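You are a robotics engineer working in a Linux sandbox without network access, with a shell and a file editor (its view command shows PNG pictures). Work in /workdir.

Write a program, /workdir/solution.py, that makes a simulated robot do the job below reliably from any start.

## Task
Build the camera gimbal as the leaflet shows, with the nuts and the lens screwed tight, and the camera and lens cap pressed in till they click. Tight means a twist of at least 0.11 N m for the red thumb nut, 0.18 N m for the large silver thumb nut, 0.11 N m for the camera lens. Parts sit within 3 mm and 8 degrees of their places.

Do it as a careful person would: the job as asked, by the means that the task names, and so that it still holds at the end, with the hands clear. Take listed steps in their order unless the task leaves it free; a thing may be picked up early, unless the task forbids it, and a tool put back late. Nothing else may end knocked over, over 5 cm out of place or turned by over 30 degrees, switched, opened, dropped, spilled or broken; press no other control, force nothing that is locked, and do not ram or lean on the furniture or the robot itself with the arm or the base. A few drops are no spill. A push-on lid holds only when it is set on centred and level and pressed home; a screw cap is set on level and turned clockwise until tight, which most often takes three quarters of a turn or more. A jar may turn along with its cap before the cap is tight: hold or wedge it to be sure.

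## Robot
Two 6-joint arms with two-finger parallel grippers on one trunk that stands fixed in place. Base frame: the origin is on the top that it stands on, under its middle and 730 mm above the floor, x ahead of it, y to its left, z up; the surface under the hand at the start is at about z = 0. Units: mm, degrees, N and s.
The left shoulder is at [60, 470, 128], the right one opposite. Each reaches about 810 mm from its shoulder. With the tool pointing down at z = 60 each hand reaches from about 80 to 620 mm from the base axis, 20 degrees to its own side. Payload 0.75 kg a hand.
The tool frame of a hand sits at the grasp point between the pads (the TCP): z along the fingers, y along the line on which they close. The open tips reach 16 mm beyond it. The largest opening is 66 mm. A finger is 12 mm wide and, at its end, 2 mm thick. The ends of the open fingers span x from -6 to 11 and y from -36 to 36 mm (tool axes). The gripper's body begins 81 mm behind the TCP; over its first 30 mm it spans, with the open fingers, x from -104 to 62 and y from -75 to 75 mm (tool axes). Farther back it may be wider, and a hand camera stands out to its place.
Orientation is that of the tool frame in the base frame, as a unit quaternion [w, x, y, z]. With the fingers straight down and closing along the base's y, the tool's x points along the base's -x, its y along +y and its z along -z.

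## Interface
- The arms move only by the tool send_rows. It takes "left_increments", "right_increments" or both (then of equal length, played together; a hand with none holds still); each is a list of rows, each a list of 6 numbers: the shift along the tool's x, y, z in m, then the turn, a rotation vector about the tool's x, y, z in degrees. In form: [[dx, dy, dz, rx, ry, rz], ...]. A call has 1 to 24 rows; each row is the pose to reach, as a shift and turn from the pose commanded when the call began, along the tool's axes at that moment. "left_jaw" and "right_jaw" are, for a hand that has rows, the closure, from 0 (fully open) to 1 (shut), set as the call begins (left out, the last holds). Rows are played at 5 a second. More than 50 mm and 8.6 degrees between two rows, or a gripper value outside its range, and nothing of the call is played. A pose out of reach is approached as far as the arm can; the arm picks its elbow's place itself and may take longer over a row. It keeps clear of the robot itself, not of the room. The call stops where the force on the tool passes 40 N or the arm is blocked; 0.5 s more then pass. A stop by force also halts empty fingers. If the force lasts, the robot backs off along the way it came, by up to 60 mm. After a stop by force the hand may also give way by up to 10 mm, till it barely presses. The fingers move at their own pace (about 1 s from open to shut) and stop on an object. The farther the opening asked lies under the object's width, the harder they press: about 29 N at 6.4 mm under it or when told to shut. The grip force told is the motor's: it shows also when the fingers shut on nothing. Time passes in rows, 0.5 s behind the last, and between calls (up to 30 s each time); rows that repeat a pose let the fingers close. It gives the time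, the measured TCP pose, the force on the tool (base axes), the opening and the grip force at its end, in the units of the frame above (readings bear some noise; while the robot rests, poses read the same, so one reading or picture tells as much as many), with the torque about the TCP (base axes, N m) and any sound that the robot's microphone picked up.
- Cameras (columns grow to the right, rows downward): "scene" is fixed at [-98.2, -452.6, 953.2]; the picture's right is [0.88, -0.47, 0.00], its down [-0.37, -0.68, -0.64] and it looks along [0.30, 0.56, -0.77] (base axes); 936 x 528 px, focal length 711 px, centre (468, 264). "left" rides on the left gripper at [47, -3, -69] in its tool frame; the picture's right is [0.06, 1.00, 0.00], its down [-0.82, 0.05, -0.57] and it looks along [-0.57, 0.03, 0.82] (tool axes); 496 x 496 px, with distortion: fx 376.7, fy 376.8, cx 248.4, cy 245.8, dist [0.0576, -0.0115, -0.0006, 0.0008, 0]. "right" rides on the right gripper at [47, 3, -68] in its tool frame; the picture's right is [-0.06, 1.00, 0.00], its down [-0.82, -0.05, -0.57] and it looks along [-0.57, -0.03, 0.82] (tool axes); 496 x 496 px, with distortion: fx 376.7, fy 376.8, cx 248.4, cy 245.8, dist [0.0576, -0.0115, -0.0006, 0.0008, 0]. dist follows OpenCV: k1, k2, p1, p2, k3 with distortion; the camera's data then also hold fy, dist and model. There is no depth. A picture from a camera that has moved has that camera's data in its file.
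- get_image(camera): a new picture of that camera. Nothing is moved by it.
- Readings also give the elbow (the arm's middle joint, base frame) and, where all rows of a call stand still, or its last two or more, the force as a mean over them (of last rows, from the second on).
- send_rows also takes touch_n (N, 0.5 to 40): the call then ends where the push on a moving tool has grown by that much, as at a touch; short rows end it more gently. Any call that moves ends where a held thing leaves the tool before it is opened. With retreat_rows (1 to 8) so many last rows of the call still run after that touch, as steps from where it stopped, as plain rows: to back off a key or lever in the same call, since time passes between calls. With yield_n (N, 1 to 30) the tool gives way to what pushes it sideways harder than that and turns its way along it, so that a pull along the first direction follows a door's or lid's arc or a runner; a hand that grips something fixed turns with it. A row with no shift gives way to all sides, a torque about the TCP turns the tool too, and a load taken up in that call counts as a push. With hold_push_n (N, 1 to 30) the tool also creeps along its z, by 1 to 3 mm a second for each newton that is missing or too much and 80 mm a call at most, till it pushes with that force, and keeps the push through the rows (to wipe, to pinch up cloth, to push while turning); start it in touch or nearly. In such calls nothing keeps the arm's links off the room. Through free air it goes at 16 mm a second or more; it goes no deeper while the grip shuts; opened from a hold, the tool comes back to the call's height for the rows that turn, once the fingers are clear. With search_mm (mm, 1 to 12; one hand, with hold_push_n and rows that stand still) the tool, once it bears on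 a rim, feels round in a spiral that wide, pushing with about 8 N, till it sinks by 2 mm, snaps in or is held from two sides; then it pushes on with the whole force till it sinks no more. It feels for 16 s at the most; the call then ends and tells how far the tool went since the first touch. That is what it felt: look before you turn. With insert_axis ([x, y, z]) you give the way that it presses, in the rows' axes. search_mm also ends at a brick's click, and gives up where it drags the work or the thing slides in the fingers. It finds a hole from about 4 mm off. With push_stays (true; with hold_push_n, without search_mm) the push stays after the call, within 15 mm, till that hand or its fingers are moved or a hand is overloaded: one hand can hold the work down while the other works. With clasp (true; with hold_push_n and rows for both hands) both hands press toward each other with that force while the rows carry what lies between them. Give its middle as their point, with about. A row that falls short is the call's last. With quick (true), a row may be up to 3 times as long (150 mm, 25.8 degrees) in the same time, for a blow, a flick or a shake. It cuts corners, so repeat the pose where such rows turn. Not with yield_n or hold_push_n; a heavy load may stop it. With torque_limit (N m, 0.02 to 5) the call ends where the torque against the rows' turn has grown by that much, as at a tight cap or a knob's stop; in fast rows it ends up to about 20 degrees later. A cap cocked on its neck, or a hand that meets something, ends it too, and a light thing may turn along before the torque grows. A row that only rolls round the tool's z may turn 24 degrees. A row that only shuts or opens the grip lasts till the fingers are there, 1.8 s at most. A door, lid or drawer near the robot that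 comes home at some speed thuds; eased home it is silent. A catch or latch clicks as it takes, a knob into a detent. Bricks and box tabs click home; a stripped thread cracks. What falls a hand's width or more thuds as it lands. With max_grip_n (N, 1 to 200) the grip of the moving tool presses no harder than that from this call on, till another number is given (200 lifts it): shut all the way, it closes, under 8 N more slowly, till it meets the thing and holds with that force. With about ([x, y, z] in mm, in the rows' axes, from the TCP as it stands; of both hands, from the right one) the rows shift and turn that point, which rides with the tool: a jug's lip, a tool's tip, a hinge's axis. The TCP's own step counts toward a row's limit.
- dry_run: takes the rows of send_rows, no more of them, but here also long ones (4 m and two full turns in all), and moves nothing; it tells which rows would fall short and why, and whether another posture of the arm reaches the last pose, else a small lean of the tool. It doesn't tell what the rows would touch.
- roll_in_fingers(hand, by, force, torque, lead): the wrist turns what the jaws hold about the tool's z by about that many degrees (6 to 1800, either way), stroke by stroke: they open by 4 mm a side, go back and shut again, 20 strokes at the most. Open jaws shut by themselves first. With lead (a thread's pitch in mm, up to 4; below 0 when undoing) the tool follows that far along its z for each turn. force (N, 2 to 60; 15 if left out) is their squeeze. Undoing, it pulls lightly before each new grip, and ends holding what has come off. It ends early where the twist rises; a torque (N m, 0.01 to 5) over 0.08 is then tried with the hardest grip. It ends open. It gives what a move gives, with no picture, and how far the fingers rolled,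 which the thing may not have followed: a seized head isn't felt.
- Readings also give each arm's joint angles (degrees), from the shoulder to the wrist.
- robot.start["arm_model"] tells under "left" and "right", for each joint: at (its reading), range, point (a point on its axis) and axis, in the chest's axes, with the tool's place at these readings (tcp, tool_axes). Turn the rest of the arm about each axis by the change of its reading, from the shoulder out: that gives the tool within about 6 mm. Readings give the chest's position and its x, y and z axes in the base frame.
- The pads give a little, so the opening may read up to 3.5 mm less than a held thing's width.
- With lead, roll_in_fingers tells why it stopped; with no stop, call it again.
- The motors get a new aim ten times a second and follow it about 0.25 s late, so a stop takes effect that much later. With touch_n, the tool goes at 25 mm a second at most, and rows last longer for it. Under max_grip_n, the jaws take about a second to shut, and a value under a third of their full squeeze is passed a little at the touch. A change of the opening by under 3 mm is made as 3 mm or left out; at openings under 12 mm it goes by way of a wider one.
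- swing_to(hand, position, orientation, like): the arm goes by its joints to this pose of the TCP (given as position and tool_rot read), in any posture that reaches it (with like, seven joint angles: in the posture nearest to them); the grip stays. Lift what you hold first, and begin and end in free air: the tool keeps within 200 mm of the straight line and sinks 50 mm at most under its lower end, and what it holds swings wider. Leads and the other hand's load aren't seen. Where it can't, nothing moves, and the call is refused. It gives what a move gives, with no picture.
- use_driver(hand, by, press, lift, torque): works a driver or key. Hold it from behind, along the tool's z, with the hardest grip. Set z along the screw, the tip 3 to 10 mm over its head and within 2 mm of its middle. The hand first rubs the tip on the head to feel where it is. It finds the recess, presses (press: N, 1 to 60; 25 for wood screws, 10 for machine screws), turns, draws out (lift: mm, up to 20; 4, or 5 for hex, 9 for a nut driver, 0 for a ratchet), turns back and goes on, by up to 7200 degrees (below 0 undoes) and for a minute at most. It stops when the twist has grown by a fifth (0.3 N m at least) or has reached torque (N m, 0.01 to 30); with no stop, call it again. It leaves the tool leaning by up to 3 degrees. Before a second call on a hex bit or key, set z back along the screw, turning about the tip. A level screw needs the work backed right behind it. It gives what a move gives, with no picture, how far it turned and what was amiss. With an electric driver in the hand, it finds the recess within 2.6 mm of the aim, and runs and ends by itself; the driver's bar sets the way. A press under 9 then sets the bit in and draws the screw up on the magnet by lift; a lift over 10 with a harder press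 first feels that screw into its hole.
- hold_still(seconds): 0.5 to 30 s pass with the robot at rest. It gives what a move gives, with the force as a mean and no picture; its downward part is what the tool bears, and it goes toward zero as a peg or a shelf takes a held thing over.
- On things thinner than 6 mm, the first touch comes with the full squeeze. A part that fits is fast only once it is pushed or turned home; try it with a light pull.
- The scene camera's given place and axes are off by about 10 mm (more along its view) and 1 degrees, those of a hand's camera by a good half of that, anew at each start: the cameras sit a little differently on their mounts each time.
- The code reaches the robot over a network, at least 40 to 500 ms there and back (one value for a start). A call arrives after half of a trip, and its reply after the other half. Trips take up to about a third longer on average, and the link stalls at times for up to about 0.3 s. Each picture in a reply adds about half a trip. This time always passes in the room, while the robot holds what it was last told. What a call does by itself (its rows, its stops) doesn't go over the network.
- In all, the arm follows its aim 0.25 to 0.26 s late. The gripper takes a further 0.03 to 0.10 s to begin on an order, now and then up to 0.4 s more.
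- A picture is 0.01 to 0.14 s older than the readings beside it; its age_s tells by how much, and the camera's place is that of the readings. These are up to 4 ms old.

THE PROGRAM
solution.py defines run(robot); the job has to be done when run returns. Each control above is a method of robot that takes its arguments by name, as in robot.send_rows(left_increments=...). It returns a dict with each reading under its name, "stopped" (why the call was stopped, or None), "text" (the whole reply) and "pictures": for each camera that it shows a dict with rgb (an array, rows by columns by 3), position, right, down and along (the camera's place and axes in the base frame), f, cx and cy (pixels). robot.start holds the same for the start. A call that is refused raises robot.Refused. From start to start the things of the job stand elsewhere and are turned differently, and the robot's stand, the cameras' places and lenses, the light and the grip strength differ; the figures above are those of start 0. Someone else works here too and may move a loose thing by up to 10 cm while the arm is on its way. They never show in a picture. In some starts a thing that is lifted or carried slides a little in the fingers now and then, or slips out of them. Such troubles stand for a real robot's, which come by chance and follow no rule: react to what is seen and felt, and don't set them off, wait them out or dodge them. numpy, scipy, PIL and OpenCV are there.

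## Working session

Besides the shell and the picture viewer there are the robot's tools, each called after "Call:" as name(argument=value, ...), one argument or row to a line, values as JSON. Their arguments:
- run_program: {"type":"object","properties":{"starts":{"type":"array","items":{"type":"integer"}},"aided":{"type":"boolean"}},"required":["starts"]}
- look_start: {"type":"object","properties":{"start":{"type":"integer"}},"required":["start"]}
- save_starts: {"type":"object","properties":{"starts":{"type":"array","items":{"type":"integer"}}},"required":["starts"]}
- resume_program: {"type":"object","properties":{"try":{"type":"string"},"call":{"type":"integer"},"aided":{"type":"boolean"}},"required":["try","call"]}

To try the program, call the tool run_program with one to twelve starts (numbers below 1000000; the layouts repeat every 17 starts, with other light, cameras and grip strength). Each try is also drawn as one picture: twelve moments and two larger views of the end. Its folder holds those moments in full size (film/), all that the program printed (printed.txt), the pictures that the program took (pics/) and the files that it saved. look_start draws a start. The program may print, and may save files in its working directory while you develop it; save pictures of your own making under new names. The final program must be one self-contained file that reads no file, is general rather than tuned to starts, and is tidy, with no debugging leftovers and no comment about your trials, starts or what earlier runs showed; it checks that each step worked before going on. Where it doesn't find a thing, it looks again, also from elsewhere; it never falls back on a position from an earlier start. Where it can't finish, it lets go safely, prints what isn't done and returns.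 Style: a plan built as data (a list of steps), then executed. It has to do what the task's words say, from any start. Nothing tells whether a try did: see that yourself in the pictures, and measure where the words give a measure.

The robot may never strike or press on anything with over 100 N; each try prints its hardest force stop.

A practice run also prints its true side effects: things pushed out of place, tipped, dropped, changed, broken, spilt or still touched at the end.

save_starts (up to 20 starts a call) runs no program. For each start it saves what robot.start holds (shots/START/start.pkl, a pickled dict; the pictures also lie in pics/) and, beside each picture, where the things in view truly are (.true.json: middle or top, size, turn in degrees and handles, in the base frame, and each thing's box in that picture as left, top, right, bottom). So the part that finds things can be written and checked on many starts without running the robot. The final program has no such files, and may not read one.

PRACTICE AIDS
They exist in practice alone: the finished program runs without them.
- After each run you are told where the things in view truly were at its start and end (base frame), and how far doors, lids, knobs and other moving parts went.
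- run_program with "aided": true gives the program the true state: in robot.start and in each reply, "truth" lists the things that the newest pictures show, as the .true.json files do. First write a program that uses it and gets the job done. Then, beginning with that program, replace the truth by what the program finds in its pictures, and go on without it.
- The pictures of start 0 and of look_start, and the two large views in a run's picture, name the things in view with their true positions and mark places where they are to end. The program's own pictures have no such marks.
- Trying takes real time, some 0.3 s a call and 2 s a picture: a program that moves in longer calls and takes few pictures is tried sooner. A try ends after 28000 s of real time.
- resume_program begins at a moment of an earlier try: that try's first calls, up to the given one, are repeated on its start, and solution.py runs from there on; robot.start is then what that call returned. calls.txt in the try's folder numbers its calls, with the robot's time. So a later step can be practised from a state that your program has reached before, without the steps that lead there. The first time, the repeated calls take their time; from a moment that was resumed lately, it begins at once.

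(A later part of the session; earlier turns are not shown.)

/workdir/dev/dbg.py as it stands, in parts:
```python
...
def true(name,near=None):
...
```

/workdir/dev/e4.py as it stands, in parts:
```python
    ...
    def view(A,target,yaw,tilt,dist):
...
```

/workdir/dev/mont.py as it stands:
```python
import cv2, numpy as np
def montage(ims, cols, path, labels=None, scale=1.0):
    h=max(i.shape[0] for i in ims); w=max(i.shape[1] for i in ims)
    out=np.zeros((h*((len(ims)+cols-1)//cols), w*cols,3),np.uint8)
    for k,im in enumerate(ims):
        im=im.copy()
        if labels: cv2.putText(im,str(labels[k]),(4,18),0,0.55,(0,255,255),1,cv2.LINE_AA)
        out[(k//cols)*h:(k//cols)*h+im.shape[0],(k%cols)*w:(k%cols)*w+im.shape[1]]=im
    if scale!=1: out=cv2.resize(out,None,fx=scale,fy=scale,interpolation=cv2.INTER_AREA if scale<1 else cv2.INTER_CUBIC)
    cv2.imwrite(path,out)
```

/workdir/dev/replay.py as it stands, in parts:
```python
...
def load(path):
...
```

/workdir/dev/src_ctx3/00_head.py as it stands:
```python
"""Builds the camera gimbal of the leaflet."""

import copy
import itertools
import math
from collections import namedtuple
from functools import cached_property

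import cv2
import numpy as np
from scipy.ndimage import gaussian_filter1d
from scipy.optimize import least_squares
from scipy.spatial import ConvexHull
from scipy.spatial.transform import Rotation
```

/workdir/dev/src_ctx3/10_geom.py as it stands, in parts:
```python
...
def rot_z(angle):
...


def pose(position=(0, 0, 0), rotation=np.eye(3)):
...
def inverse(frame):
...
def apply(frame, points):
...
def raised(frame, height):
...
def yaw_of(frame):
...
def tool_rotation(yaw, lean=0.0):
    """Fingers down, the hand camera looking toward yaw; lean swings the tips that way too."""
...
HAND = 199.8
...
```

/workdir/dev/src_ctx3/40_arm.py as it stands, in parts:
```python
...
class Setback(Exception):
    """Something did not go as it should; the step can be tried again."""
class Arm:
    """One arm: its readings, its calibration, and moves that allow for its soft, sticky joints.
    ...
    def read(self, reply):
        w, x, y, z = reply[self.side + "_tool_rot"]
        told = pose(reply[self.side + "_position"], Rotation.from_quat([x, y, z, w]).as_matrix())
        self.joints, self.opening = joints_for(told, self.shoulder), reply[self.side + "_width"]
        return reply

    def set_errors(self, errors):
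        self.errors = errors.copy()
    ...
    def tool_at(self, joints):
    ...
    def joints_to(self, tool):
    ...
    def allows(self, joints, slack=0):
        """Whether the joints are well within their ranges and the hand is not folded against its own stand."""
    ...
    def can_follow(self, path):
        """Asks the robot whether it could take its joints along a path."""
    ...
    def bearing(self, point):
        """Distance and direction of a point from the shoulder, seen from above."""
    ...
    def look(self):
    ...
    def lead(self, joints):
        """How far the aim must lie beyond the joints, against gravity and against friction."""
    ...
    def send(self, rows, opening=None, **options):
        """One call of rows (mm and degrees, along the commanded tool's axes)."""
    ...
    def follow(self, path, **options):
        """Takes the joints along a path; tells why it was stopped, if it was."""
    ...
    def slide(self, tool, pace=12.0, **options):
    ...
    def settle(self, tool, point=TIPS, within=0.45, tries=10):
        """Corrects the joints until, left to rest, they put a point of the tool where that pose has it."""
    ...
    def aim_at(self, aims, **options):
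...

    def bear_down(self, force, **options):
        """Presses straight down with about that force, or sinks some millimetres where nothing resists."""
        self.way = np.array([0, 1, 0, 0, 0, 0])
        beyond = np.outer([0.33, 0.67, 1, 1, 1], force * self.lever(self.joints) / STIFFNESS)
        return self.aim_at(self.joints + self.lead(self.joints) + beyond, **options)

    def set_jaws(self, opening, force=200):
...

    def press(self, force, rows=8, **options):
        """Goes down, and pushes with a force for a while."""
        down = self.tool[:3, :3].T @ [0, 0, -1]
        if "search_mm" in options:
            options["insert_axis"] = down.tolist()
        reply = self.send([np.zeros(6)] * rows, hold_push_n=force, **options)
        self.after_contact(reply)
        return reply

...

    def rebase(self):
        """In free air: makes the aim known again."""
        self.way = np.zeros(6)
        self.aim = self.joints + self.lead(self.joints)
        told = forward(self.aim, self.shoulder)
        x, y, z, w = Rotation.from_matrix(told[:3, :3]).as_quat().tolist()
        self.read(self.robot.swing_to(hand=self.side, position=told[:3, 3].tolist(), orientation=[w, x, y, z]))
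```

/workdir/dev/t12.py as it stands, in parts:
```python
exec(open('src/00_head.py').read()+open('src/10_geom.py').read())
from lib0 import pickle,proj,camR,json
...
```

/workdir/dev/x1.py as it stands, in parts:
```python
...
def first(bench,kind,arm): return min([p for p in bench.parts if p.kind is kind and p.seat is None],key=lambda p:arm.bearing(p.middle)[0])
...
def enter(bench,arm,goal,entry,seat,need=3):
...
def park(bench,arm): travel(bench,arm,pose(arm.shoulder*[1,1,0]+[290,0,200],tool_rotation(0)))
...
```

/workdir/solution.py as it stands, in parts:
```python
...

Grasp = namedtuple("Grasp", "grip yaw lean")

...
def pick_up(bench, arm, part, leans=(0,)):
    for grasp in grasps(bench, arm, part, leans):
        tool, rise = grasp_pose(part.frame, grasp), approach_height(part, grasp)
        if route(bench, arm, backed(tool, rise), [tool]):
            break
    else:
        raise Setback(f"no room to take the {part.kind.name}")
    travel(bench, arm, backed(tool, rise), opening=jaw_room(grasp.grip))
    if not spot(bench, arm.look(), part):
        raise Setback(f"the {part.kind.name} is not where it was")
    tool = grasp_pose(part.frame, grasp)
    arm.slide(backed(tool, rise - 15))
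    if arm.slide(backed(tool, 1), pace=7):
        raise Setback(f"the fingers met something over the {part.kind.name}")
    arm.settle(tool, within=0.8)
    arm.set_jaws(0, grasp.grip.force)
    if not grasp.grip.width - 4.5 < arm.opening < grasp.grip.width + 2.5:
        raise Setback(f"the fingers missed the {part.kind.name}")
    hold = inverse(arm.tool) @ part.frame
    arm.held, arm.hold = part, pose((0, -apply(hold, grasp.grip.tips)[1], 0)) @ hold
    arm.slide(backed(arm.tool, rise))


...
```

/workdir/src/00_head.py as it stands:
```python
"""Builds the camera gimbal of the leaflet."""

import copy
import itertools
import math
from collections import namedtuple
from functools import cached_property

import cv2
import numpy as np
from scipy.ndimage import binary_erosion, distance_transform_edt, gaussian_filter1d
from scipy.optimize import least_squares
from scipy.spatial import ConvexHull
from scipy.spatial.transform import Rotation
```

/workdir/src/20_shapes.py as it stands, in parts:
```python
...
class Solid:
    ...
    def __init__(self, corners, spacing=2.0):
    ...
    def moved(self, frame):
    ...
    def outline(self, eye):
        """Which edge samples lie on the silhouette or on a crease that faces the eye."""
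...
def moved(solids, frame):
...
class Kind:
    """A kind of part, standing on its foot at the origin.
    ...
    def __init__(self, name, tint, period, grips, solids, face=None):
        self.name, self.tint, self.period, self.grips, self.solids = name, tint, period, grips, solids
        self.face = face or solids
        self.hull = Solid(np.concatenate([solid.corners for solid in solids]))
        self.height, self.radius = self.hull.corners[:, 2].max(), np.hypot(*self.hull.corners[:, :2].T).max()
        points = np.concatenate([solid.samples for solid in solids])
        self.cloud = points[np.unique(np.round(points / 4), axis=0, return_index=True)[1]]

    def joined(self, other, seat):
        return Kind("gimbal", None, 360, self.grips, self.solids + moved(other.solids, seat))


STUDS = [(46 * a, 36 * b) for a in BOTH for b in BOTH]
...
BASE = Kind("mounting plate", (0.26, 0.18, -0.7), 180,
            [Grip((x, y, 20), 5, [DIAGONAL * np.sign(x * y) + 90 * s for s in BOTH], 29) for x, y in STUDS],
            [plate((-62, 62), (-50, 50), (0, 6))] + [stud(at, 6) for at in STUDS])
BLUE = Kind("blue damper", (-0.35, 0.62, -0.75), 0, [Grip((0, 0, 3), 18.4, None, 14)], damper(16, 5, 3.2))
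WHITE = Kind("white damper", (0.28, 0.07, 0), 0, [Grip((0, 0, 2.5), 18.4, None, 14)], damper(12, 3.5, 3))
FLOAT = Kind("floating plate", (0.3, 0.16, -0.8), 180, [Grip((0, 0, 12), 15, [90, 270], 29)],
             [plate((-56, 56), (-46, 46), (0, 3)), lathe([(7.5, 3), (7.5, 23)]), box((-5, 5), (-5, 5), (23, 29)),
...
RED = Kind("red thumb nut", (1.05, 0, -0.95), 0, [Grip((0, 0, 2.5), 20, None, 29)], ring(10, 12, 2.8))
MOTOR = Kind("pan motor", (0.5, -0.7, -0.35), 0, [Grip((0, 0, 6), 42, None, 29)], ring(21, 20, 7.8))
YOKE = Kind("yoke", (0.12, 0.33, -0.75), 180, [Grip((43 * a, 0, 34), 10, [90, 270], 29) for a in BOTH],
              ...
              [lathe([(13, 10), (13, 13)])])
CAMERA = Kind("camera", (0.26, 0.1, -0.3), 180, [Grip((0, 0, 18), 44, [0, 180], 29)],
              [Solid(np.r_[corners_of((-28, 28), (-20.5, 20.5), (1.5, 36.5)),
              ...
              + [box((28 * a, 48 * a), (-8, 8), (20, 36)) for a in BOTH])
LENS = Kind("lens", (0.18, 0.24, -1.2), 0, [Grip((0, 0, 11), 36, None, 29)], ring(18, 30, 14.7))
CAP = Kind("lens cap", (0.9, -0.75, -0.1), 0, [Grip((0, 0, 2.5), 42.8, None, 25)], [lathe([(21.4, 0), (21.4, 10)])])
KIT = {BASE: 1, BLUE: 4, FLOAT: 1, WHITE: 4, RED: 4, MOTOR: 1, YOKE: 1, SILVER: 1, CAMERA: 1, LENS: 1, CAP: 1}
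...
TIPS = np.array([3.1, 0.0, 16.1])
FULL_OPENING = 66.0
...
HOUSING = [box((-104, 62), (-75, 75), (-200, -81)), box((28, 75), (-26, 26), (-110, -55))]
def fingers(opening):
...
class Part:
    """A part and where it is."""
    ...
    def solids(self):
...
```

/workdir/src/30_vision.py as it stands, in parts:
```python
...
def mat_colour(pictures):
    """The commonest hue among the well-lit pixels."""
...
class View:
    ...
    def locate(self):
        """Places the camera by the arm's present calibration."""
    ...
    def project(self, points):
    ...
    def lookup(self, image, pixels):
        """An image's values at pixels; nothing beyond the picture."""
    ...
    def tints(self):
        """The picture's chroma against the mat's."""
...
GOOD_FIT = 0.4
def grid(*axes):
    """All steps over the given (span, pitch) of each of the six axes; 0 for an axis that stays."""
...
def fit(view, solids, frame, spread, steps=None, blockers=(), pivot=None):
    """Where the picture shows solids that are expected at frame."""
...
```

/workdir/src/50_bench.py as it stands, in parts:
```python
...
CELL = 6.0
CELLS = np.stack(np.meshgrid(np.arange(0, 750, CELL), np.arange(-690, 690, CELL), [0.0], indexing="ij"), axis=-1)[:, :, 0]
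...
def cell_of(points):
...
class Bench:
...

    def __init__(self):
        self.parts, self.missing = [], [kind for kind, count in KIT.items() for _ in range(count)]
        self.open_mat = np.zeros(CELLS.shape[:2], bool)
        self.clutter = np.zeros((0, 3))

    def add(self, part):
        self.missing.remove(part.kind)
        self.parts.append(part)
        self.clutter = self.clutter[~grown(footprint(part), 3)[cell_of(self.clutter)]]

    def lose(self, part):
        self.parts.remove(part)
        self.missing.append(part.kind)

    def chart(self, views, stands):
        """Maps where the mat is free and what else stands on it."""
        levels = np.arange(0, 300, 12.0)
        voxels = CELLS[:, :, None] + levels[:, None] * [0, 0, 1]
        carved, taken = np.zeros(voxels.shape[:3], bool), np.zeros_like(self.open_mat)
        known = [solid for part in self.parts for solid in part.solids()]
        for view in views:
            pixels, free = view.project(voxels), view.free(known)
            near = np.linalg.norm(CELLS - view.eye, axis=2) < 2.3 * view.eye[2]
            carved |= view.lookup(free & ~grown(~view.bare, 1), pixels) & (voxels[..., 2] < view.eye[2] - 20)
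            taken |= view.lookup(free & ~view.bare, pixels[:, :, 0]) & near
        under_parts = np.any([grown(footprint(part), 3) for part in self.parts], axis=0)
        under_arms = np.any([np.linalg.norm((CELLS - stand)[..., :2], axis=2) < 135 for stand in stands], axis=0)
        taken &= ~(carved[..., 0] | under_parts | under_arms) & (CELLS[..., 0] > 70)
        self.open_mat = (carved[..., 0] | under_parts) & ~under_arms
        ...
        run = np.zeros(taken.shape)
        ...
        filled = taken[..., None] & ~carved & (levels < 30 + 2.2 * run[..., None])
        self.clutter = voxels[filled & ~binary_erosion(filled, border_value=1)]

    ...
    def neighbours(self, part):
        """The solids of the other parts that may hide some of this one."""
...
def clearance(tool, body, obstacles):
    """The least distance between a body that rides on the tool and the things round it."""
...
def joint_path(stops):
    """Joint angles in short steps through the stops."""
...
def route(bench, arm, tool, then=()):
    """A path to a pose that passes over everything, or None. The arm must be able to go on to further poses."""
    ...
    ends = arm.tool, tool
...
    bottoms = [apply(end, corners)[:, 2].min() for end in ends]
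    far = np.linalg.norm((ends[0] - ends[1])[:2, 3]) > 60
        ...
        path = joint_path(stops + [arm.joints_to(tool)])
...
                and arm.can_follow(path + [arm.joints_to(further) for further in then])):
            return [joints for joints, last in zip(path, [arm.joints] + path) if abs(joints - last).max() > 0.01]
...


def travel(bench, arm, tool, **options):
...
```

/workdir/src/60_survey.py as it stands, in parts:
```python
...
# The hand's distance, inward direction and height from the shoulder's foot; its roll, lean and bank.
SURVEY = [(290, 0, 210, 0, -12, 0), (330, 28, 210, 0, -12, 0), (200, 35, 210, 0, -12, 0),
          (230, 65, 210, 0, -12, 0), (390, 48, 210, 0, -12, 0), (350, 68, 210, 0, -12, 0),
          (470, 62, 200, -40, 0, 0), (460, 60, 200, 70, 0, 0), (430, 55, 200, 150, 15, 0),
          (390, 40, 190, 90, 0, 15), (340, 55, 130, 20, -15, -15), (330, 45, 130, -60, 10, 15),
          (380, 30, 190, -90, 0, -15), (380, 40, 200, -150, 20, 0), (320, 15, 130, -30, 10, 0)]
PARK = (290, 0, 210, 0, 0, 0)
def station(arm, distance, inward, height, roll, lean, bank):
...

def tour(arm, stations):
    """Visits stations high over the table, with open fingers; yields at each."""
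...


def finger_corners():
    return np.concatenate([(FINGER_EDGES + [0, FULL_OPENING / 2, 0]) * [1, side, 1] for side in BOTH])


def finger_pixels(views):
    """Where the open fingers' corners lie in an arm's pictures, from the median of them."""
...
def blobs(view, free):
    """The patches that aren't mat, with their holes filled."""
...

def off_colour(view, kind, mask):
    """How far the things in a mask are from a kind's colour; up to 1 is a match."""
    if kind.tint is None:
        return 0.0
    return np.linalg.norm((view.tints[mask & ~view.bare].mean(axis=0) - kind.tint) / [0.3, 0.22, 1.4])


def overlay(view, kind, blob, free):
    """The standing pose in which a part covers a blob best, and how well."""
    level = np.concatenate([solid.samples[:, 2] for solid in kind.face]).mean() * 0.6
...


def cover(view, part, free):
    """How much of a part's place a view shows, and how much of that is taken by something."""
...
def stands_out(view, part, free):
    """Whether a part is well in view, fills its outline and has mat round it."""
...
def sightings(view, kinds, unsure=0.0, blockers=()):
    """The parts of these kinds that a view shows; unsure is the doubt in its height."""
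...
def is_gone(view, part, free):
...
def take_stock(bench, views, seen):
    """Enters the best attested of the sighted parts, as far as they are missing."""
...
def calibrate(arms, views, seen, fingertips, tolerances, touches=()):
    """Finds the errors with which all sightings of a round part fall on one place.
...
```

View /workdir/view/a.png

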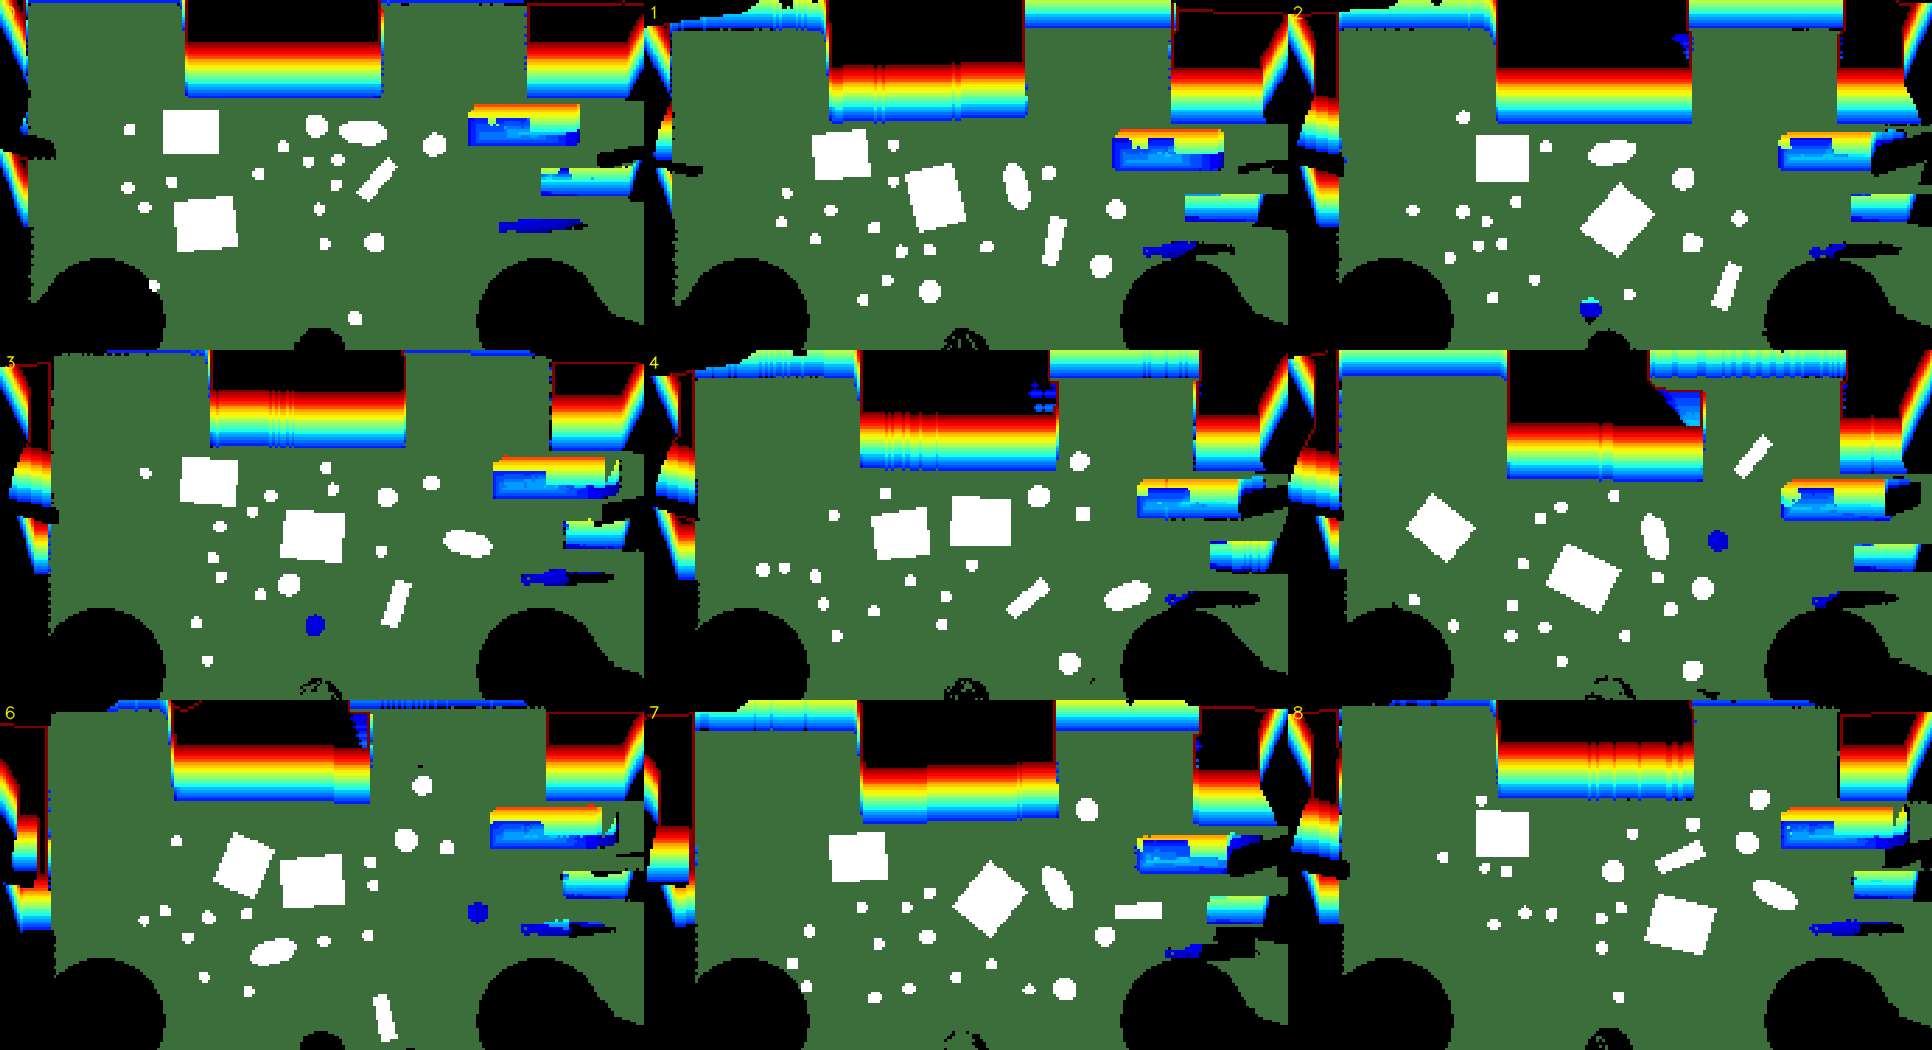

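```bash
cd /workdir; python3 - <<'EOF'
s=open('src/20_shapes.py').read()
s=s.replace('(0.9, -0.75, -0.1)','(0.82, -0.55, -0.3)').replace('(0.5, -0.7, -0.35)','(0.48, -0.66, -0.35)').replace('(0.18, 0.24, -1.2)','(0.18, 0.18, -1.15)').replace('(0.26, 0.1, -0.3)','(0.28, 0.12, -0.25)').replace('(0.3, 0.16, -0.8)','(0.3, 0.15, -0.95)')
open('src/20_shapes.py','w').write(s)
s=open('src/50_bench.py').read()
a=s.index('        under_arms ='); b=s.index('        self.clutter = voxels')
s=s[:a]+'''        under_robot = np.any([np.linalg.norm((CELLS - centre)[..., :2], axis=2) < radius
                              for centre, radius in [(0, 80)] + [(shoulder, 135) for shoulder in shoulders]], axis=0)
        taken &= ~(carved[..., 0] | under_parts | under_robot) & (CELLS[..., 0] > 70)
        self.open_mat = (carved[..., 0] | under_parts) & ~under_robot
        # Space that is only seen against other things can't be carved. So shallow things count as low,
        # deep ones as no steeper than a leaning board, and what lies beside the mat as a wall.
        deep, run = binary_opening(taken, np.ones((22, 1))), np.zeros(taken.shape)
        for row in range(1, len(run)):
            run[row] = (run[row - 1] + CELL) * deep[row]
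        filled = taken[..., None] & ~carved & (levels < np.where(deep, 25 + 2.1 * run, 75)[..., None])
        filled[:, self.open_mat.sum(axis=0) < 12] = True
'''+s[b:]
s=s.replace('def chart(self, views, stands)','def chart(self, views, shoulders)')
open('src/50_bench.py','w').write(s)
s=open('src/00_head.py').read().replace('binary_erosion,','binary_erosion, binary_opening,'); open('src/00_head.py','w').write(s)
EOF
(python3 dev/t26.py 0 1 2 3 4 > /tmp/a.txt 2>&1 &  python3 dev/t26.py 5 6 7 8 > /tmp/b.txt 2>&1; wait); cat /tmp/a.txt /tmp/b.txt | grep -o -E '^[0-9].*|lens  [0-9/]+'
```

```text
0 times [ 8.  3. 22.  0.  2.] missing [] clutter 11720
lens  8/8
1 times [ 7.  3. 25.  0.  2.] missing [] clutter 13099
lens  5/5
2 times [ 6.  2. 22.  0.  2.] missing ['lens cap'] clutter 12461
3 times [ 7.  2. 23.  0.  2.] missing [] clutter 10950
lens  2/2
4 times [ 6.  3. 24.  0.  2.] missing [] clutter 12600
lens  8/8
5 times [ 7.  2. 23.  0.  2.] missing [] clutter 13212
lens  4/4
6 times [ 7.  3. 24.  0.  2.] missing [] clutter 11942
lens  5/5
7 times [ 6.  2. 24.  0.  2.] missing [] clutter 12628
lens  4/4
8 times [ 7.  3. 22.  0.  2.] missing [] clutter 11098
lens  7/7
```

```bash
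cd /workdir; cat > dev/t28.py <<'EOF'
exec(open('dev/replay.py').read())
ims=[]
for s,xy in ((2,(88,38)),(3,(160,10))):
    arms,views,truth=load(f'runs/012_start{s}/log.pkl'); D=pickle.load(open(f'dev/bench{s}.pkl','rb'))
    for a,e in zip(arms,D['err']): a.set_errors(e)
    P=np.r_[xy,5]
    for v in views: v.locate()
    for v in sorted([v for v in views if v.lookup(v.free(),v.project(P))],key=lambda v:np.linalg.norm(v.eye-P))[:6]:
        free=v.free(); u=v.project(P); B=[b for b in blobs(v,free) if v.lookup(b,u)]
        f=fit(v,CAP.solids,pose((*xy,0)),(20,20,0,0,0,0),grid((9,1.5),(9,1.5),0,0,0,0)); p=Part(CAP,f.frame)
        print(s,'dist %.0f'%np.linalg.norm(v.eye-P),[(v.tints[b&~v.bare].mean(0),round(overlay(v,CAP,b,free)[0],2)) for b in B],'q %.2f'%f.quality,np.array(cover(v,p,free)),stands_out(v,p,free))
        im=cv2.resize((255*(v.rgb[...,::-1]/255.)**.7).astype(np.uint8),None,fx=3,fy=3,interpolation=cv2.INTER_CUBIC)
        for q in v.project(v.outline(p.solids(),v.fingers())[0]): cv2.circle(im,tuple(np.round(q*3+1).astype(int)),1,(255,0,0),-1)
        ims.append(cv2.getRectSubPix(im,(300,300),tuple(map(float,u*3))))
montage(ims,6,'view/a.png')
EOF
python3 dev/t28.py
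```

```text
2 dist 506 [(array([ 0.69, -0.54, -0.4 ], dtype=float32), 0)] q 0.92 [1.   0.99] True
2 dist 563 [(array([ 0.68, -0.53, -0.25], dtype=float32), 0)] q 0.91 [1. 1.] True
3 dist 306 [(array([ 0.63, -0.33, -0.13], dtype=float32), np.float64(0.95))] q 0.95 [0.82 1.  ] True
3 dist 326 [(array([ 0.57, -0.22, -0.11], dtype=float32), np.float64(0.94))] q 0.96 [1. 1.] True
3 dist 331 [(array([ 0.71, -0.47, -0.29], dtype=float32), np.float64(0.94))] q 0.97 [1. 1.] True
3 dist 353 [(array([ 0.63, -0.36, -0.35], dtype=float32), np.float64(0.95))] q 0.95 [1. 1.] True
3 dist 396 [(array([ 0.61, -0.33, -0.21], dtype=float32), np.float64(0.94))] q 0.96 [1. 1.] True
3 dist 406 [(array([ 0.68, -0.48, -0.3 ], dtype=float32), np.float64(0.93))] q 0.96 [1. 1.] True
```

```bash
cd /workdir; python3 - <<'EOF'
s=open('src/60_survey.py').read()
a=s.index('def off_colour'); b=s.index('def overlay')
s=s[:a]+'''def off_colour(view, kind, mask):
    """How far the things in a mask are from a kind's colour, which gloss may pale; up to 1 is a match."""
    if kind.tint is None:
        return 0.0
    shades = np.linspace(kind.tint, (0.28, 0.12, kind.tint[2]), 5)[:3]
    return np.linalg.norm((view.tints[mask & ~view.bare].mean(axis=0) - shades) / [0.25, 0.2, 1.4], axis=1).min()


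'''+s[b:]
a=s.index('SURVEY = ['); b=s.index('PARK =')
s=s[:a]+'''SURVEY = [(300, -12, 210, 0, -12, 0), (200, -5, 210, 0, -12, 0), (330, 24, 210, 0, -12, 0),
          (200, 35, 210, 0, -12, 0), (230, 65, 210, 0, -12, 0), (390, 48, 210, 0, -12, 0),
          (350, 68, 210, 0, -12, 0), (460, 68, 210, 30, -5, 0), (470, 60, 200, -40, 0, 0),
          (460, 56, 200, 70, 0, 0), (430, 55, 200, 150, 15, 0), (390, 40, 190, 90, 0, 15),
          (340, 55, 130, 20, -15, -15), (330, 45, 130, -60, 10, 15), (380, 30, 190, -90, 0, -15),
          (380, 40, 200, -150, 20, 0), (320, 15, 130, -30, 10, 0)]
'''+s[b:]
open('src/60_survey.py','w').write(s)
EOF
cat > dev/t29.py <<'EOF'
exec(open('dev/replay.py').read())
arms,views,truth=load('runs/012_start0/log.pkl'); n=0
for a in arms:
    v=[v for v in views if v.arm is a][0]
    for st in SURVEY:
        v.joints=a.joints_to(station(a,*st)); v.locate(); free=v.free()
        if not a.allows(v.joints): print('bad',a.side,st,v.joints)
        ok=np.linalg.norm(CELLS-v.eye,axis=2)<450
        for d in ((20,0,0),(-20,0,0),(0,20,0),(0,-20,0),(0,0,25)): ok&=v.lookup(free,v.project(CELLS+d))
        n=n+ok
        P=apply(v.tool,np.concatenate([s.corners for s in HOUSING+fingers(66)])); print(a.side[0],'%.0f'%np.hypot(*P[:,:2].T).min(),end=' ')
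im=np.array([(0,0,0),(0,0,255),(0,200,255),(0,200,0),(0,120,0)],np.uint8)[n.clip(0,4)]
for s in range(17):
    for t in json.load(open(f'shots/{s}/pics/000_scene.true.json'))['things']: im[cell_of(t['centre'])]=255
for s in range(9):
    for nm,f in pickle.load(open(f'dev/bench{s}.pkl','rb'))['parts']: im[cell_of(f[:3,3])]=255
cv2.imwrite('view/a.png',cv2.resize(im[::-1,::-1],None,fx=4,fy=4,interpolation=cv2.INTER_NEAREST))
EOF
python3 dev/t29.py
```

```text
l 556 l 465 l 407 l 347 l 180 l 286 l 159 l 141 l 205 l 255 l 227 l 293 l 253 l 201 l 378 l 282 l 446 r 556 r 465 r 407 r 347 r 180 r 286 r 159 r 141 r 205 r 255 r 227 r 293 r 253 r 201 r 378 r 282 r 446 
```

View /workdir/view/a.png

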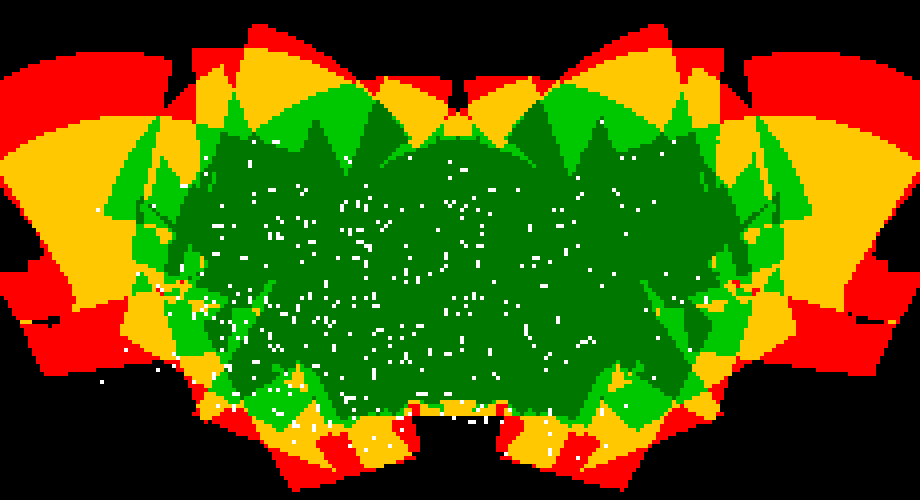

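```bash
cd /workdir; python3 - <<'EOF'
s=open('src/60_survey.py').read()
a=s.index('SURVEY = ['); b=s.index('PARK =')
s=s[:a]+'''SURVEY = [(290, 2, 210, 0, -12, 0), (190, 5, 210, 0, -30, 0), (330, 28, 210, 0, -12, 0),
          (200, 35, 210, 0, -15, 0), (230, 65, 210, 0, -12, 0), (390, 48, 210, 0, -12, 0),
          (350, 68, 210, 0, -12, 0), (490, 68, 190, -100, 0, -15), (470, 60, 200, -40, 0, 0),
          (460, 56, 200, 70, 0, 0), (430, 55, 200, 150, 15, 0), (390, 40, 190, 90, 0, 15),
          (340, 55, 130, 20, -15, -15), (330, 45, 130, -60, 10, 15), (380, 30, 190, -90, 0, -15),
          (380, 40, 200, -150, 20, 0), (320, 15, 130, -30, 10, 0)]
'''+s[b:]
open('src/60_survey.py','w').write(s)
EOF
sed -i "s/print(a.side\[0\],'%.0f'%np.hypot(\*P\[:,:2\].T).min(),end=' ')/print(a.side[0],'%.0f y%.0f'%(np.hypot(*P[:,:2].T).min(),abs(P[:,1]).max()),end=' ')/" dev/t29.py; python3 dev/t29.py
```

```text
l 491 y536 l 444 y529 l 387 y402 l 345 y439 l 180 y333 l 286 y263 l 159 y214 l 167 y120 l 205 y141 l 255 y187 l 227 y269 l 293 y328 l 253 y283 l 201 y313 l 378 y414 l 282 y357 l 446 y493 r 491 y536 r 444 y529 r 387 y402 r 345 y439 r 180 y333 r 286 y263 r 159 y214 r 167 y120 r 205 y141 r 255 y187 r 227 y269 r 293 y328 r 253 y283 r 201 y313 r 378 y414 r 282 y357 r 446 y493 
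```

View /workdir/view/a.png

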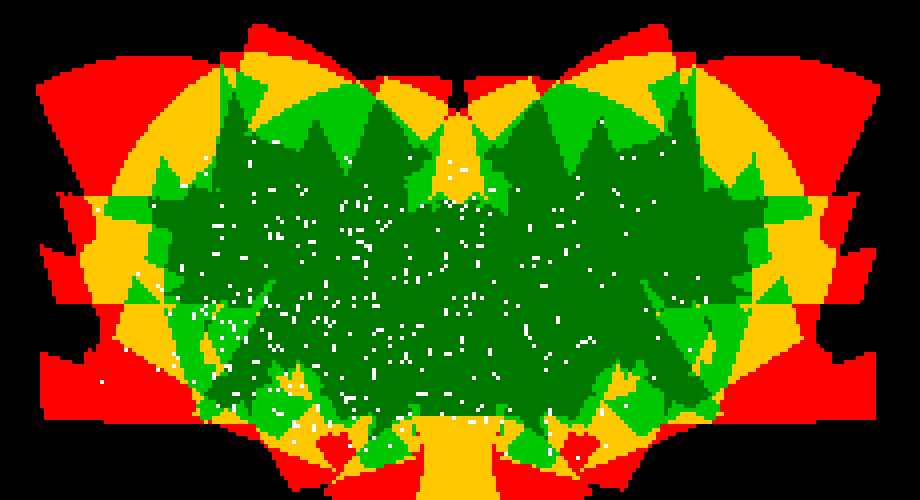

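```bash
cd /workdir; python3 - <<'EOF'
s=open('src/20_shapes.py').read()
s=s.replace('''    def joined(self, other, seat):
        return Kind("gimbal", None, 360, self.grips, self.solids + moved(other.solids, seat))

''','')
s=s.replace("self.cloud = points[np.unique(np.round(points / 4), axis=0, return_index=True)[1]]\n\n\n\n","self.cloud = points[np.unique(np.round(points / 4), axis=0, return_index=True)[1]]\n\n\n")
open('src/20_shapes.py','w').write(s)

s=open('src/40_arm.py').read()
s=s.replace('''reply[self.side + "_width"]
''','''reply[self.side + "_width"]
        self.push = reply.get(self.side + "_mean force", reply[self.side + "_force"])[2]
        self.twist = reply[self.side + "_moment"][2]
''')
a=s.index('    def press(self'); b=s.index('    def rebase')
s=s[:a]+'''    def feel_down(self, force):
        """Sinks until something bears that force; tells whether anything did."""
        for _ in range(8):
            before = self.tool[2, 3]
            self.bear_down(force)
            if before - self.tool[2, 3] < 0.4 and self.push > 0.3 * force:
                return True
        return False

    def wiggle(self, radius=0.8):
        """Stirs the wrist in a small spiral."""
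        turns = np.arange(1, 23) / 22
        circle = radius * np.minimum(1, 0.35 + turns) * np.exp(6j * np.pi * turns)
        self.aim_at([self.aim + [0, 0, 0, c.real, c.imag, 0] for c in circle] + [self.aim] * 2)

    def spin(self, roll, wait=0, **options):
        """Turns the last joint alone, after some rows of waiting."""
        rolls = np.linspace(self.aim[5], roll, int(abs(roll - self.aim[5]) / 23) + 2)
        return self.aim_at([[*self.aim[:5], angle] for angle in [*[rolls[0]] * wait, *rolls[1:], roll]], **options)

'''+s[b:]
s=s.replace('''    def bear_down(self, force, **options):''','''    def bear_down(self, force):''').replace("self.lead(self.joints) + beyond, **options)","self.lead(self.joints) + beyond)")
open('src/40_arm.py','w').write(s)

s=open('src/50_bench.py').read()
s=s.replace('''    def __init__(self):
        self.parts, self.missing =''','''    def __init__(self, robot):
        self.arms = self.builder, self.helper = Arm(robot, "left"), Arm(robot, "right")
        self.gimbal, self.stack = None, {}
        self.parts, self.missing =''')
s=s.replace('''        self.parts.append(part)
        self.clutter =''','''        self.parts.append(part)
        if part.kind.grips is BASE.grips:
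            self.gimbal = part
        self.clutter =''')
s=s.replace('''    def chart(self, views, shoulders):''','''    def enter(self, name, kind, seat):
        """Notes a part as fitted to the gimbal, or its new seat there."""
        self.stack[name] = moved(kind.solids, seat)
        self.gimbal.kind = Kind("gimbal", None, 360, BASE.grips, sum(self.stack.values(), BASE.solids))

    def chart(self, views):''').replace("[(shoulder, 135) for shoulder in shoulders]","[(arm.shoulder, 135) for arm in self.arms]")
s=s.replace('''    needed = min(20, *[clearance(end, body, obstacles) - 2 for end in ends])
''','''    gaps = [clearance(end, body, obstacles) - 2 for end in ends]

    def passable(joints):
        here = arm.tool_at(joints)
        needed = min(20, *[gap + 0.1 * np.linalg.norm((here - end)[:2, 3]) for gap, end in zip(gaps, ends)])
        return arm.allows(joints, 4) and clearance(here, body, obstacles) >= needed

''').replace('''        if (all(arm.allows(joints, 4) and clearance(arm.tool_at(joints), body, obstacles) >= needed for joints in path[2:])
                and arm.can_follow(path + [arm.joints_to(further) for further in then])):''','''        if all(map(passable, path[2:])) and arm.can_follow(path + [arm.joints_to(further) for further in then]):''')
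open('src/50_bench.py','w').write(s)

s=open('src/60_survey.py').read()
a=s.index('def tour('); b=s.index('def finger_corners')
s=s[:a]+'''def park(bench, arm):
    rest = station(arm, *PARK)
    if np.linalg.norm((arm.tool - rest)[:3, 3]) > 30:
        travel(bench, arm, rest)


def make_way_for(bench, arm):
    for other in bench.arms:
        if other is not arm:
            park(bench, other)


def tour(arm):
    """Pictures from all the stations, which lie high over everything."""
    views = []
    arm.rebase()
    for place in [*SURVEY, PARK]:
        if not arm.follow(joint_path([arm.joints, arm.joints_to(station(arm, *place))]), opening=FULL_OPENING):
            arm.send([np.zeros(6)] * 2)
            views.append(arm.look())
    arm.mat = mat_colour([view.rgb for view in views])
    return views


'''+s[b:]
s+='''

def touch_table(bench, arm):
    """Joint angles at which the fingertips lie on the table, at free spots all over the arm's reach."""
    spots, touches = CELLS[bench.room() > 40], []
    for distance, inward in ((220, 35), (350, 25), (500, 25), (510, 60), (350, 60)):
        spot = spots[np.linalg.norm(spots - station(arm, distance, inward, 0, 0, 0, 0)[:3, 3], axis=1).argmin()]
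        tool = pose(spot + [0, 0, TIPS[2]], tool_rotation(arm.bearing(spot)[1]))
        roomy = clearance(tool, fingers(6) + HOUSING, bench.obstacles()) > 12
        if roomy and route(bench, arm, raised(tool, 50), [tool]):
            travel(bench, arm, raised(tool, 50), opening=6)
            arm.slide(raised(tool, 5), pace=8)
            if arm.feel_down(6):
                touches.append((arm, arm.joints))
            arm.slide(raised(tool, 50))
    return touches


def survey(bench):
    """Calibrates the arms on the parts themselves and on the table, finds the parts and maps the rest."""
    tours = [tour(arm) for arm in bench.arms]
    views, fingertips = sum(tours, []), [finger_pixels(own) for own in tours]
    for view in views:
        view.locate()
    seen = [sighting for view in views for sighting in sightings(view, (BLUE, WHITE, RED, MOTOR, CAP), unsure=10)]
    calibrate(bench.arms, views, seen, fingertips, np.geomspace(30, 1, 14))
    seen = [sighting for view in views for sighting in sightings(view, KIT)]
    take_stock(bench, views, seen)
    bench.chart(views)
    calibrate(bench.arms, views, seen, fingertips, (2, 1, 1), touch_table(bench, bench.builder))


def search(bench, kind, near):
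    """Looks for a missing part, first round a point and then farther afield."""
    places = [(arm, station(arm, distance, inward, 200, roll, lean, 0)) for arm in bench.arms
              for distance, lean in ((200, -20), (330, -10), (470, 0)) for inward in (5, 26, 47, 68) for roll in (0, 90, -90)]
    wanted = bench.missing.count(kind)
    for arm, tool in sorted(places, key=lambda place: np.linalg.norm(apply(place[1], (-10, 0, 200))[:2] - near[:2])):
        make_way_for(bench, arm)
        if arm.allows(arm.joints_to(tool)) and route(bench, arm, tool):
            travel(bench, arm, tool, opening=FULL_OPENING)
            view = arm.look()
            for part in [part for part in bench.parts if is_gone(view, part, view.free())]:
                bench.lose(part)
            take_stock(bench, [view], sightings(view, set(bench.missing)))
            if bench.missing.count(kind) < wanted:
                return
    raise Setback(f"the {kind.name} is nowhere to be seen")
'''
open('src/60_survey.py','w').write(s)
EOF
cat > src/70_handling.py <<'EOF'


# ---------------------------------------------------------------- picking up and putting down

Grasp = namedtuple("Grasp", "grip yaw lean")
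LEANS = (0, 15, -15, 30, -25, 42)
BEST_REACH = 340


def grasp_pose(frame, grasp):
    """The tool pose of a grasp on a part at frame. A round part lies near the wrist's roll axis."""
    rotation = tool_rotation(grasp.yaw, grasp.lean)
    tips = TIPS * [0.25 if grasp.grip.yaws is None else 1, 1, 1]
    return frame @ pose(grasp.grip.tips - rotation @ tips + [0, 0, abs(grasp.lean) / 12], rotation)


def jaw_room(grip):
    return min(FULL_OPENING, grip.width + 18)


def approach_height(kind, grip):
    return max(kind.height - grip.tips[2] + 22, 40)


def backed(tool, distance):
    return tool @ pose((0, 0, -distance))


def awkwardness(arm, tool, rise, opening, obstacles):
    """How ill a pose suits, with the way to it along the fingers: inf where it can't be used."""
    tools = tool, backed(tool, rise)
    if not all(arm.allows(arm.joints_to(each)) for each in tools):
        return math.inf
    gap = min(clearance(each, fingers(opening) + HOUSING, obstacles) for each in tools)
    effort = abs(arm.joints_to(tool)[5]) / 30 + arm.bearing(tool[:3, 3])[0] / 50
    return effort - min(gap, 12) if gap > 3 else math.inf


def ranked(options, cost):
    """The options whose cost is finite, cheapest first."""
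    costs = np.array([cost(option) for option in options])
    return [options[index] for index in np.argsort(costs) if costs[index] < math.inf]


def grasps(bench, arm, part, lean):
    """The best few grasps that the arm has a way to."""
    obstacles, heading = bench.obstacles(part), arm.bearing(part.middle)[1] - yaw_of(part.frame)
    options = [Grasp(grip, yaw, lean) for grip in part.kind.grips for yaw in grip.yaws or heading + np.arange(-150, 151, 15)]
    for grasp in ranked(options, lambda grasp: awkwardness(
            arm, grasp_pose(part.frame, grasp), approach_height(part.kind, grasp.grip), jaw_room(grasp.grip), obstacles))[:5]:
        tool = grasp_pose(part.frame, grasp)
        if route(bench, arm, backed(tool, approach_height(part.kind, grasp.grip)), [tool]):
            yield grasp


def spot(bench, view, part, doubt=8):
    """Updates where a standing part is from a close view, or takes it off the bench if it isn't there."""
    pitch, turned = np.linalg.norm(part.middle - view.eye) / 125, part.kind.period > 0
    steps = grid((doubt, pitch), (doubt, pitch), 0, 0, 0, (doubt, 2) if turned else 0)
    blockers = bench.neighbours(part) + (moved(view.arm.held.kind.solids, view.tool @ view.arm.hold) if view.arm.held else [])
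    found = fit(view, part.kind.solids, part.frame, (doubt, doubt, 0, 0, 0, doubt * turned), steps, blockers)
    if found.quality < GOOD_FIT or found.samples < 20:
        bench.lose(part)
        raise Setback(f"the {part.kind.name} is not where it was")
    part.frame = pose((*found.frame[:2, 3], 0), rot_z(yaw_of(found.frame)))


def check_hold(view, arm):
    """Updates how the part sits in the fingers."""
    part, turned = arm.held, arm.held.kind.period > 0
    pivot = view.tool @ pose(TIPS)
    found = fit(view, part.kind.solids, view.tool @ arm.hold, (1, 0.4, 0.02, 0.05, 0.05, turned), pivot=pivot)
    if found.quality < GOOD_FIT:
        raise Setback(f"the {part.kind.name} has shifted in the fingers")
    arm.hold, part.frame = inverse(view.tool) @ found.frame, found.frame


def pick_up(bench, arm, part, grasp):
    rise = approach_height(part.kind, grasp.grip)
    make_way_for(bench, arm)
    travel(bench, arm, backed(grasp_pose(part.frame, grasp), rise), opening=jaw_room(grasp.grip))
    spot(bench, arm.look(), part)
    tool = grasp_pose(part.frame, grasp)
    arm.slide(backed(tool, rise - 15))
    if arm.slide(backed(tool, 1), pace=7):
        raise Setback(f"the fingers met something over the {part.kind.name}")
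    arm.settle(tool, within=0.8)
    arm.set_jaws(0, grasp.grip.force)
    if not grasp.grip.width - 4.5 < arm.opening < grasp.grip.width + 2.5:
        raise Setback(f"the fingers missed the {part.kind.name}")
    hold = inverse(arm.tool) @ part.frame
    arm.held, arm.hold = part, pose((0, -apply(hold, grasp.grip.tips)[1], 0)) @ hold
    if arm.slide(raised(arm.tool, 30)):
        raise Setback(f"the {part.kind.name} could not be lifted")


def let_go(arm, rise):
    """Opens the fingers and draws the hand back."""
    part, arm.held = arm.held, None
    part.frame = arm.tool @ arm.hold
    arm.set_jaws(min(FULL_OPENING, arm.opening + 12))
    arm.slide(backed(arm.tool, rise), pace=9)


def put_down(bench, arm, frame):
    part = arm.held
    travel(bench, arm, raised(frame @ inverse(arm.hold), 30))
    arm.slide(raised(frame @ inverse(arm.hold), 2), pace=7)
    arm.feel_down(3)
    let_go(arm, approach_height(part.kind, part.kind.grips[0]))
    part.frame = pose((*part.frame[:2, 3], 0), rot_z(yaw_of(part.frame)))
    spot(bench, arm.look(), part)


def distances(points, centre):
    return np.linalg.norm((points - centre)[..., :2], axis=-1)


def unhandiness(bench, points):
    """How far points lie outside the zone in which the builder works best."""
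    offsets = points - bench.builder.shoulder
    inward = np.degrees(np.arctan2(-bench.builder.sign * offsets[..., 1], offsets[..., 0]))
    return np.maximum(abs(distances(offsets, 0) - BEST_REACH) - 60, 0) + 6 * np.maximum(abs(inward - 38) - 28, 0)


def free_place(bench, arm, part, hold, costs):
    """The cheapest frame at which an arm can put down a part that it holds so; costs is a map of the cells."""
    room, obstacles, grip = bench.room(part), bench.obstacles(part), part.kind.grips[0]
    wrist = apply(inverse(hold), (0, 0, -HAND))
    reach = distances(CELLS, arm.shoulder)
    costs = costs + 2 * np.maximum(reach - 540, 0) - np.minimum(room - part.kind.radius, 45)
    usable = (room > 0.5 * part.kind.radius + 18) & (reach < 580 + np.hypot(*wrist[:2])) & (costs < math.inf)
    usable[1::2] = usable[:, 1::2] = False
    for point in CELLS[usable][np.argsort(costs[usable])][:250]:
        frames = [frame for frame in (pose(point, rot_z(yaw)) for yaw in range(0, 360, 20))
                  if room[cell_of(apply(frame, part.kind.cloud))].min() > 18]
        frames = ranked(frames, lambda frame: awkwardness(
            arm, frame @ inverse(hold), approach_height(part.kind, grip), jaw_room(grip), obstacles))
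        if frames:
            return frames[0]
    return None


def relay(bench, part, costs):
    """Moves a part to a cheaper place on the table, with the arm that has to lean its hand least."""
    for lean, arm in itertools.product(LEANS, bench.arms):
        for grasp in grasps(bench, arm, part, lean):
            frame = free_place(bench, arm, part, inverse(grasp_pose(np.eye(4), grasp)), costs)
            if frame is not None:
                pick_up(bench, arm, part, grasp)
                return put_down(bench, arm, frame)
    raise Setback(f"neither hand can move the {part.kind.name}")


def locate(bench, kind):
    """The handiest part of a kind."""
    if not any(part.kind is kind for part in bench.parts):
        search(bench, kind, bench.last_seen.get(kind, CELLS.mean(axis=(0, 1))))
    return min((part for part in bench.parts if part.kind is kind), key=lambda part: unhandiness(bench, part.middle))


def fetch(bench, kind):
    """Takes a part into the builder's upright hand, by way of handier places where need be."""
    part, costs = locate(bench, kind), unhandiness(bench, CELLS)
    for _ in range(4):
        for grasp in grasps(bench, bench.builder, part, 0):
            return pick_up(bench, bench.builder, part, grasp)
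        elsewhere = (distances(CELLS, part.middle) > 30) & (costs <= max(costs[cell_of(part.middle)] - 30, 0))
        relay(bench, part, np.where(elsewhere, costs, math.inf))
    raise Setback(f"the {kind.name} can't be brought within reach")


def choose_site(bench, base):
    """The place at which to build: handy, clear of tall things, and with few parts to be moved away."""
    tall = np.zeros_like(bench.open_mat)
    fixed = bench.obstacles(*bench.parts)
    tall[cell_of(fixed[(fixed[:, 2] > 100) & (fixed[:, 2] < 150)])] = True
    costs = (abs(distances(CELLS, bench.builder.shoulder) - BEST_REACH) / 2 + unhandiness(bench, CELLS)
             + 2 * np.maximum(200 - CELL * distance_transform_edt(~tall), 0)
             + sum((20 + part.kind.radius / 2) * in_the_way(part, CELLS) for part in bench.parts if part is not base))
    costs[bench.room(*bench.parts) < 110] = math.inf
    return CELLS[np.unravel_index(costs.argmin(), costs.shape)]


def in_the_way(part, site):
    return distances(site, part.middle) < 108 + part.kind.radius


def set_up_site(bench):
    """Puts the mounting plate where the builder can work all round it."""
    base, handy = locate(bench, BASE), unhandiness(bench, CELLS)
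    site = choose_site(bench, base)
    offsets = distances(CELLS, site)
    for part in [part for part in bench.parts if part is not base and in_the_way(part, site)]:
        relay(bench, part, np.where(offsets > 135 + part.kind.radius, handy, math.inf))
    for _ in range(4):
        if distances(base.middle, site) < 22:
            return
        relay(bench, base, np.where(offsets < distances(base.middle, site) - 10, 3 * offsets, math.inf))
    raise Setback("the mounting plate can't be brought to a free place")
EOF
python3 - <<'EOF'
s=open('/workdir/src/50_bench.py').read()
s=s.replace("self.gimbal, self.stack = None, {}","self.gimbal, self.stack, self.last_seen = None, {}, {}")
s=s.replace("        self.missing.append(part.kind)\n","        self.missing.append(part.kind)\n        self.last_seen[part.kind] = part.middle\n")
open('/workdir/src/50_bench.py','w').write(s)
EOF
```

```text
(no output)
```

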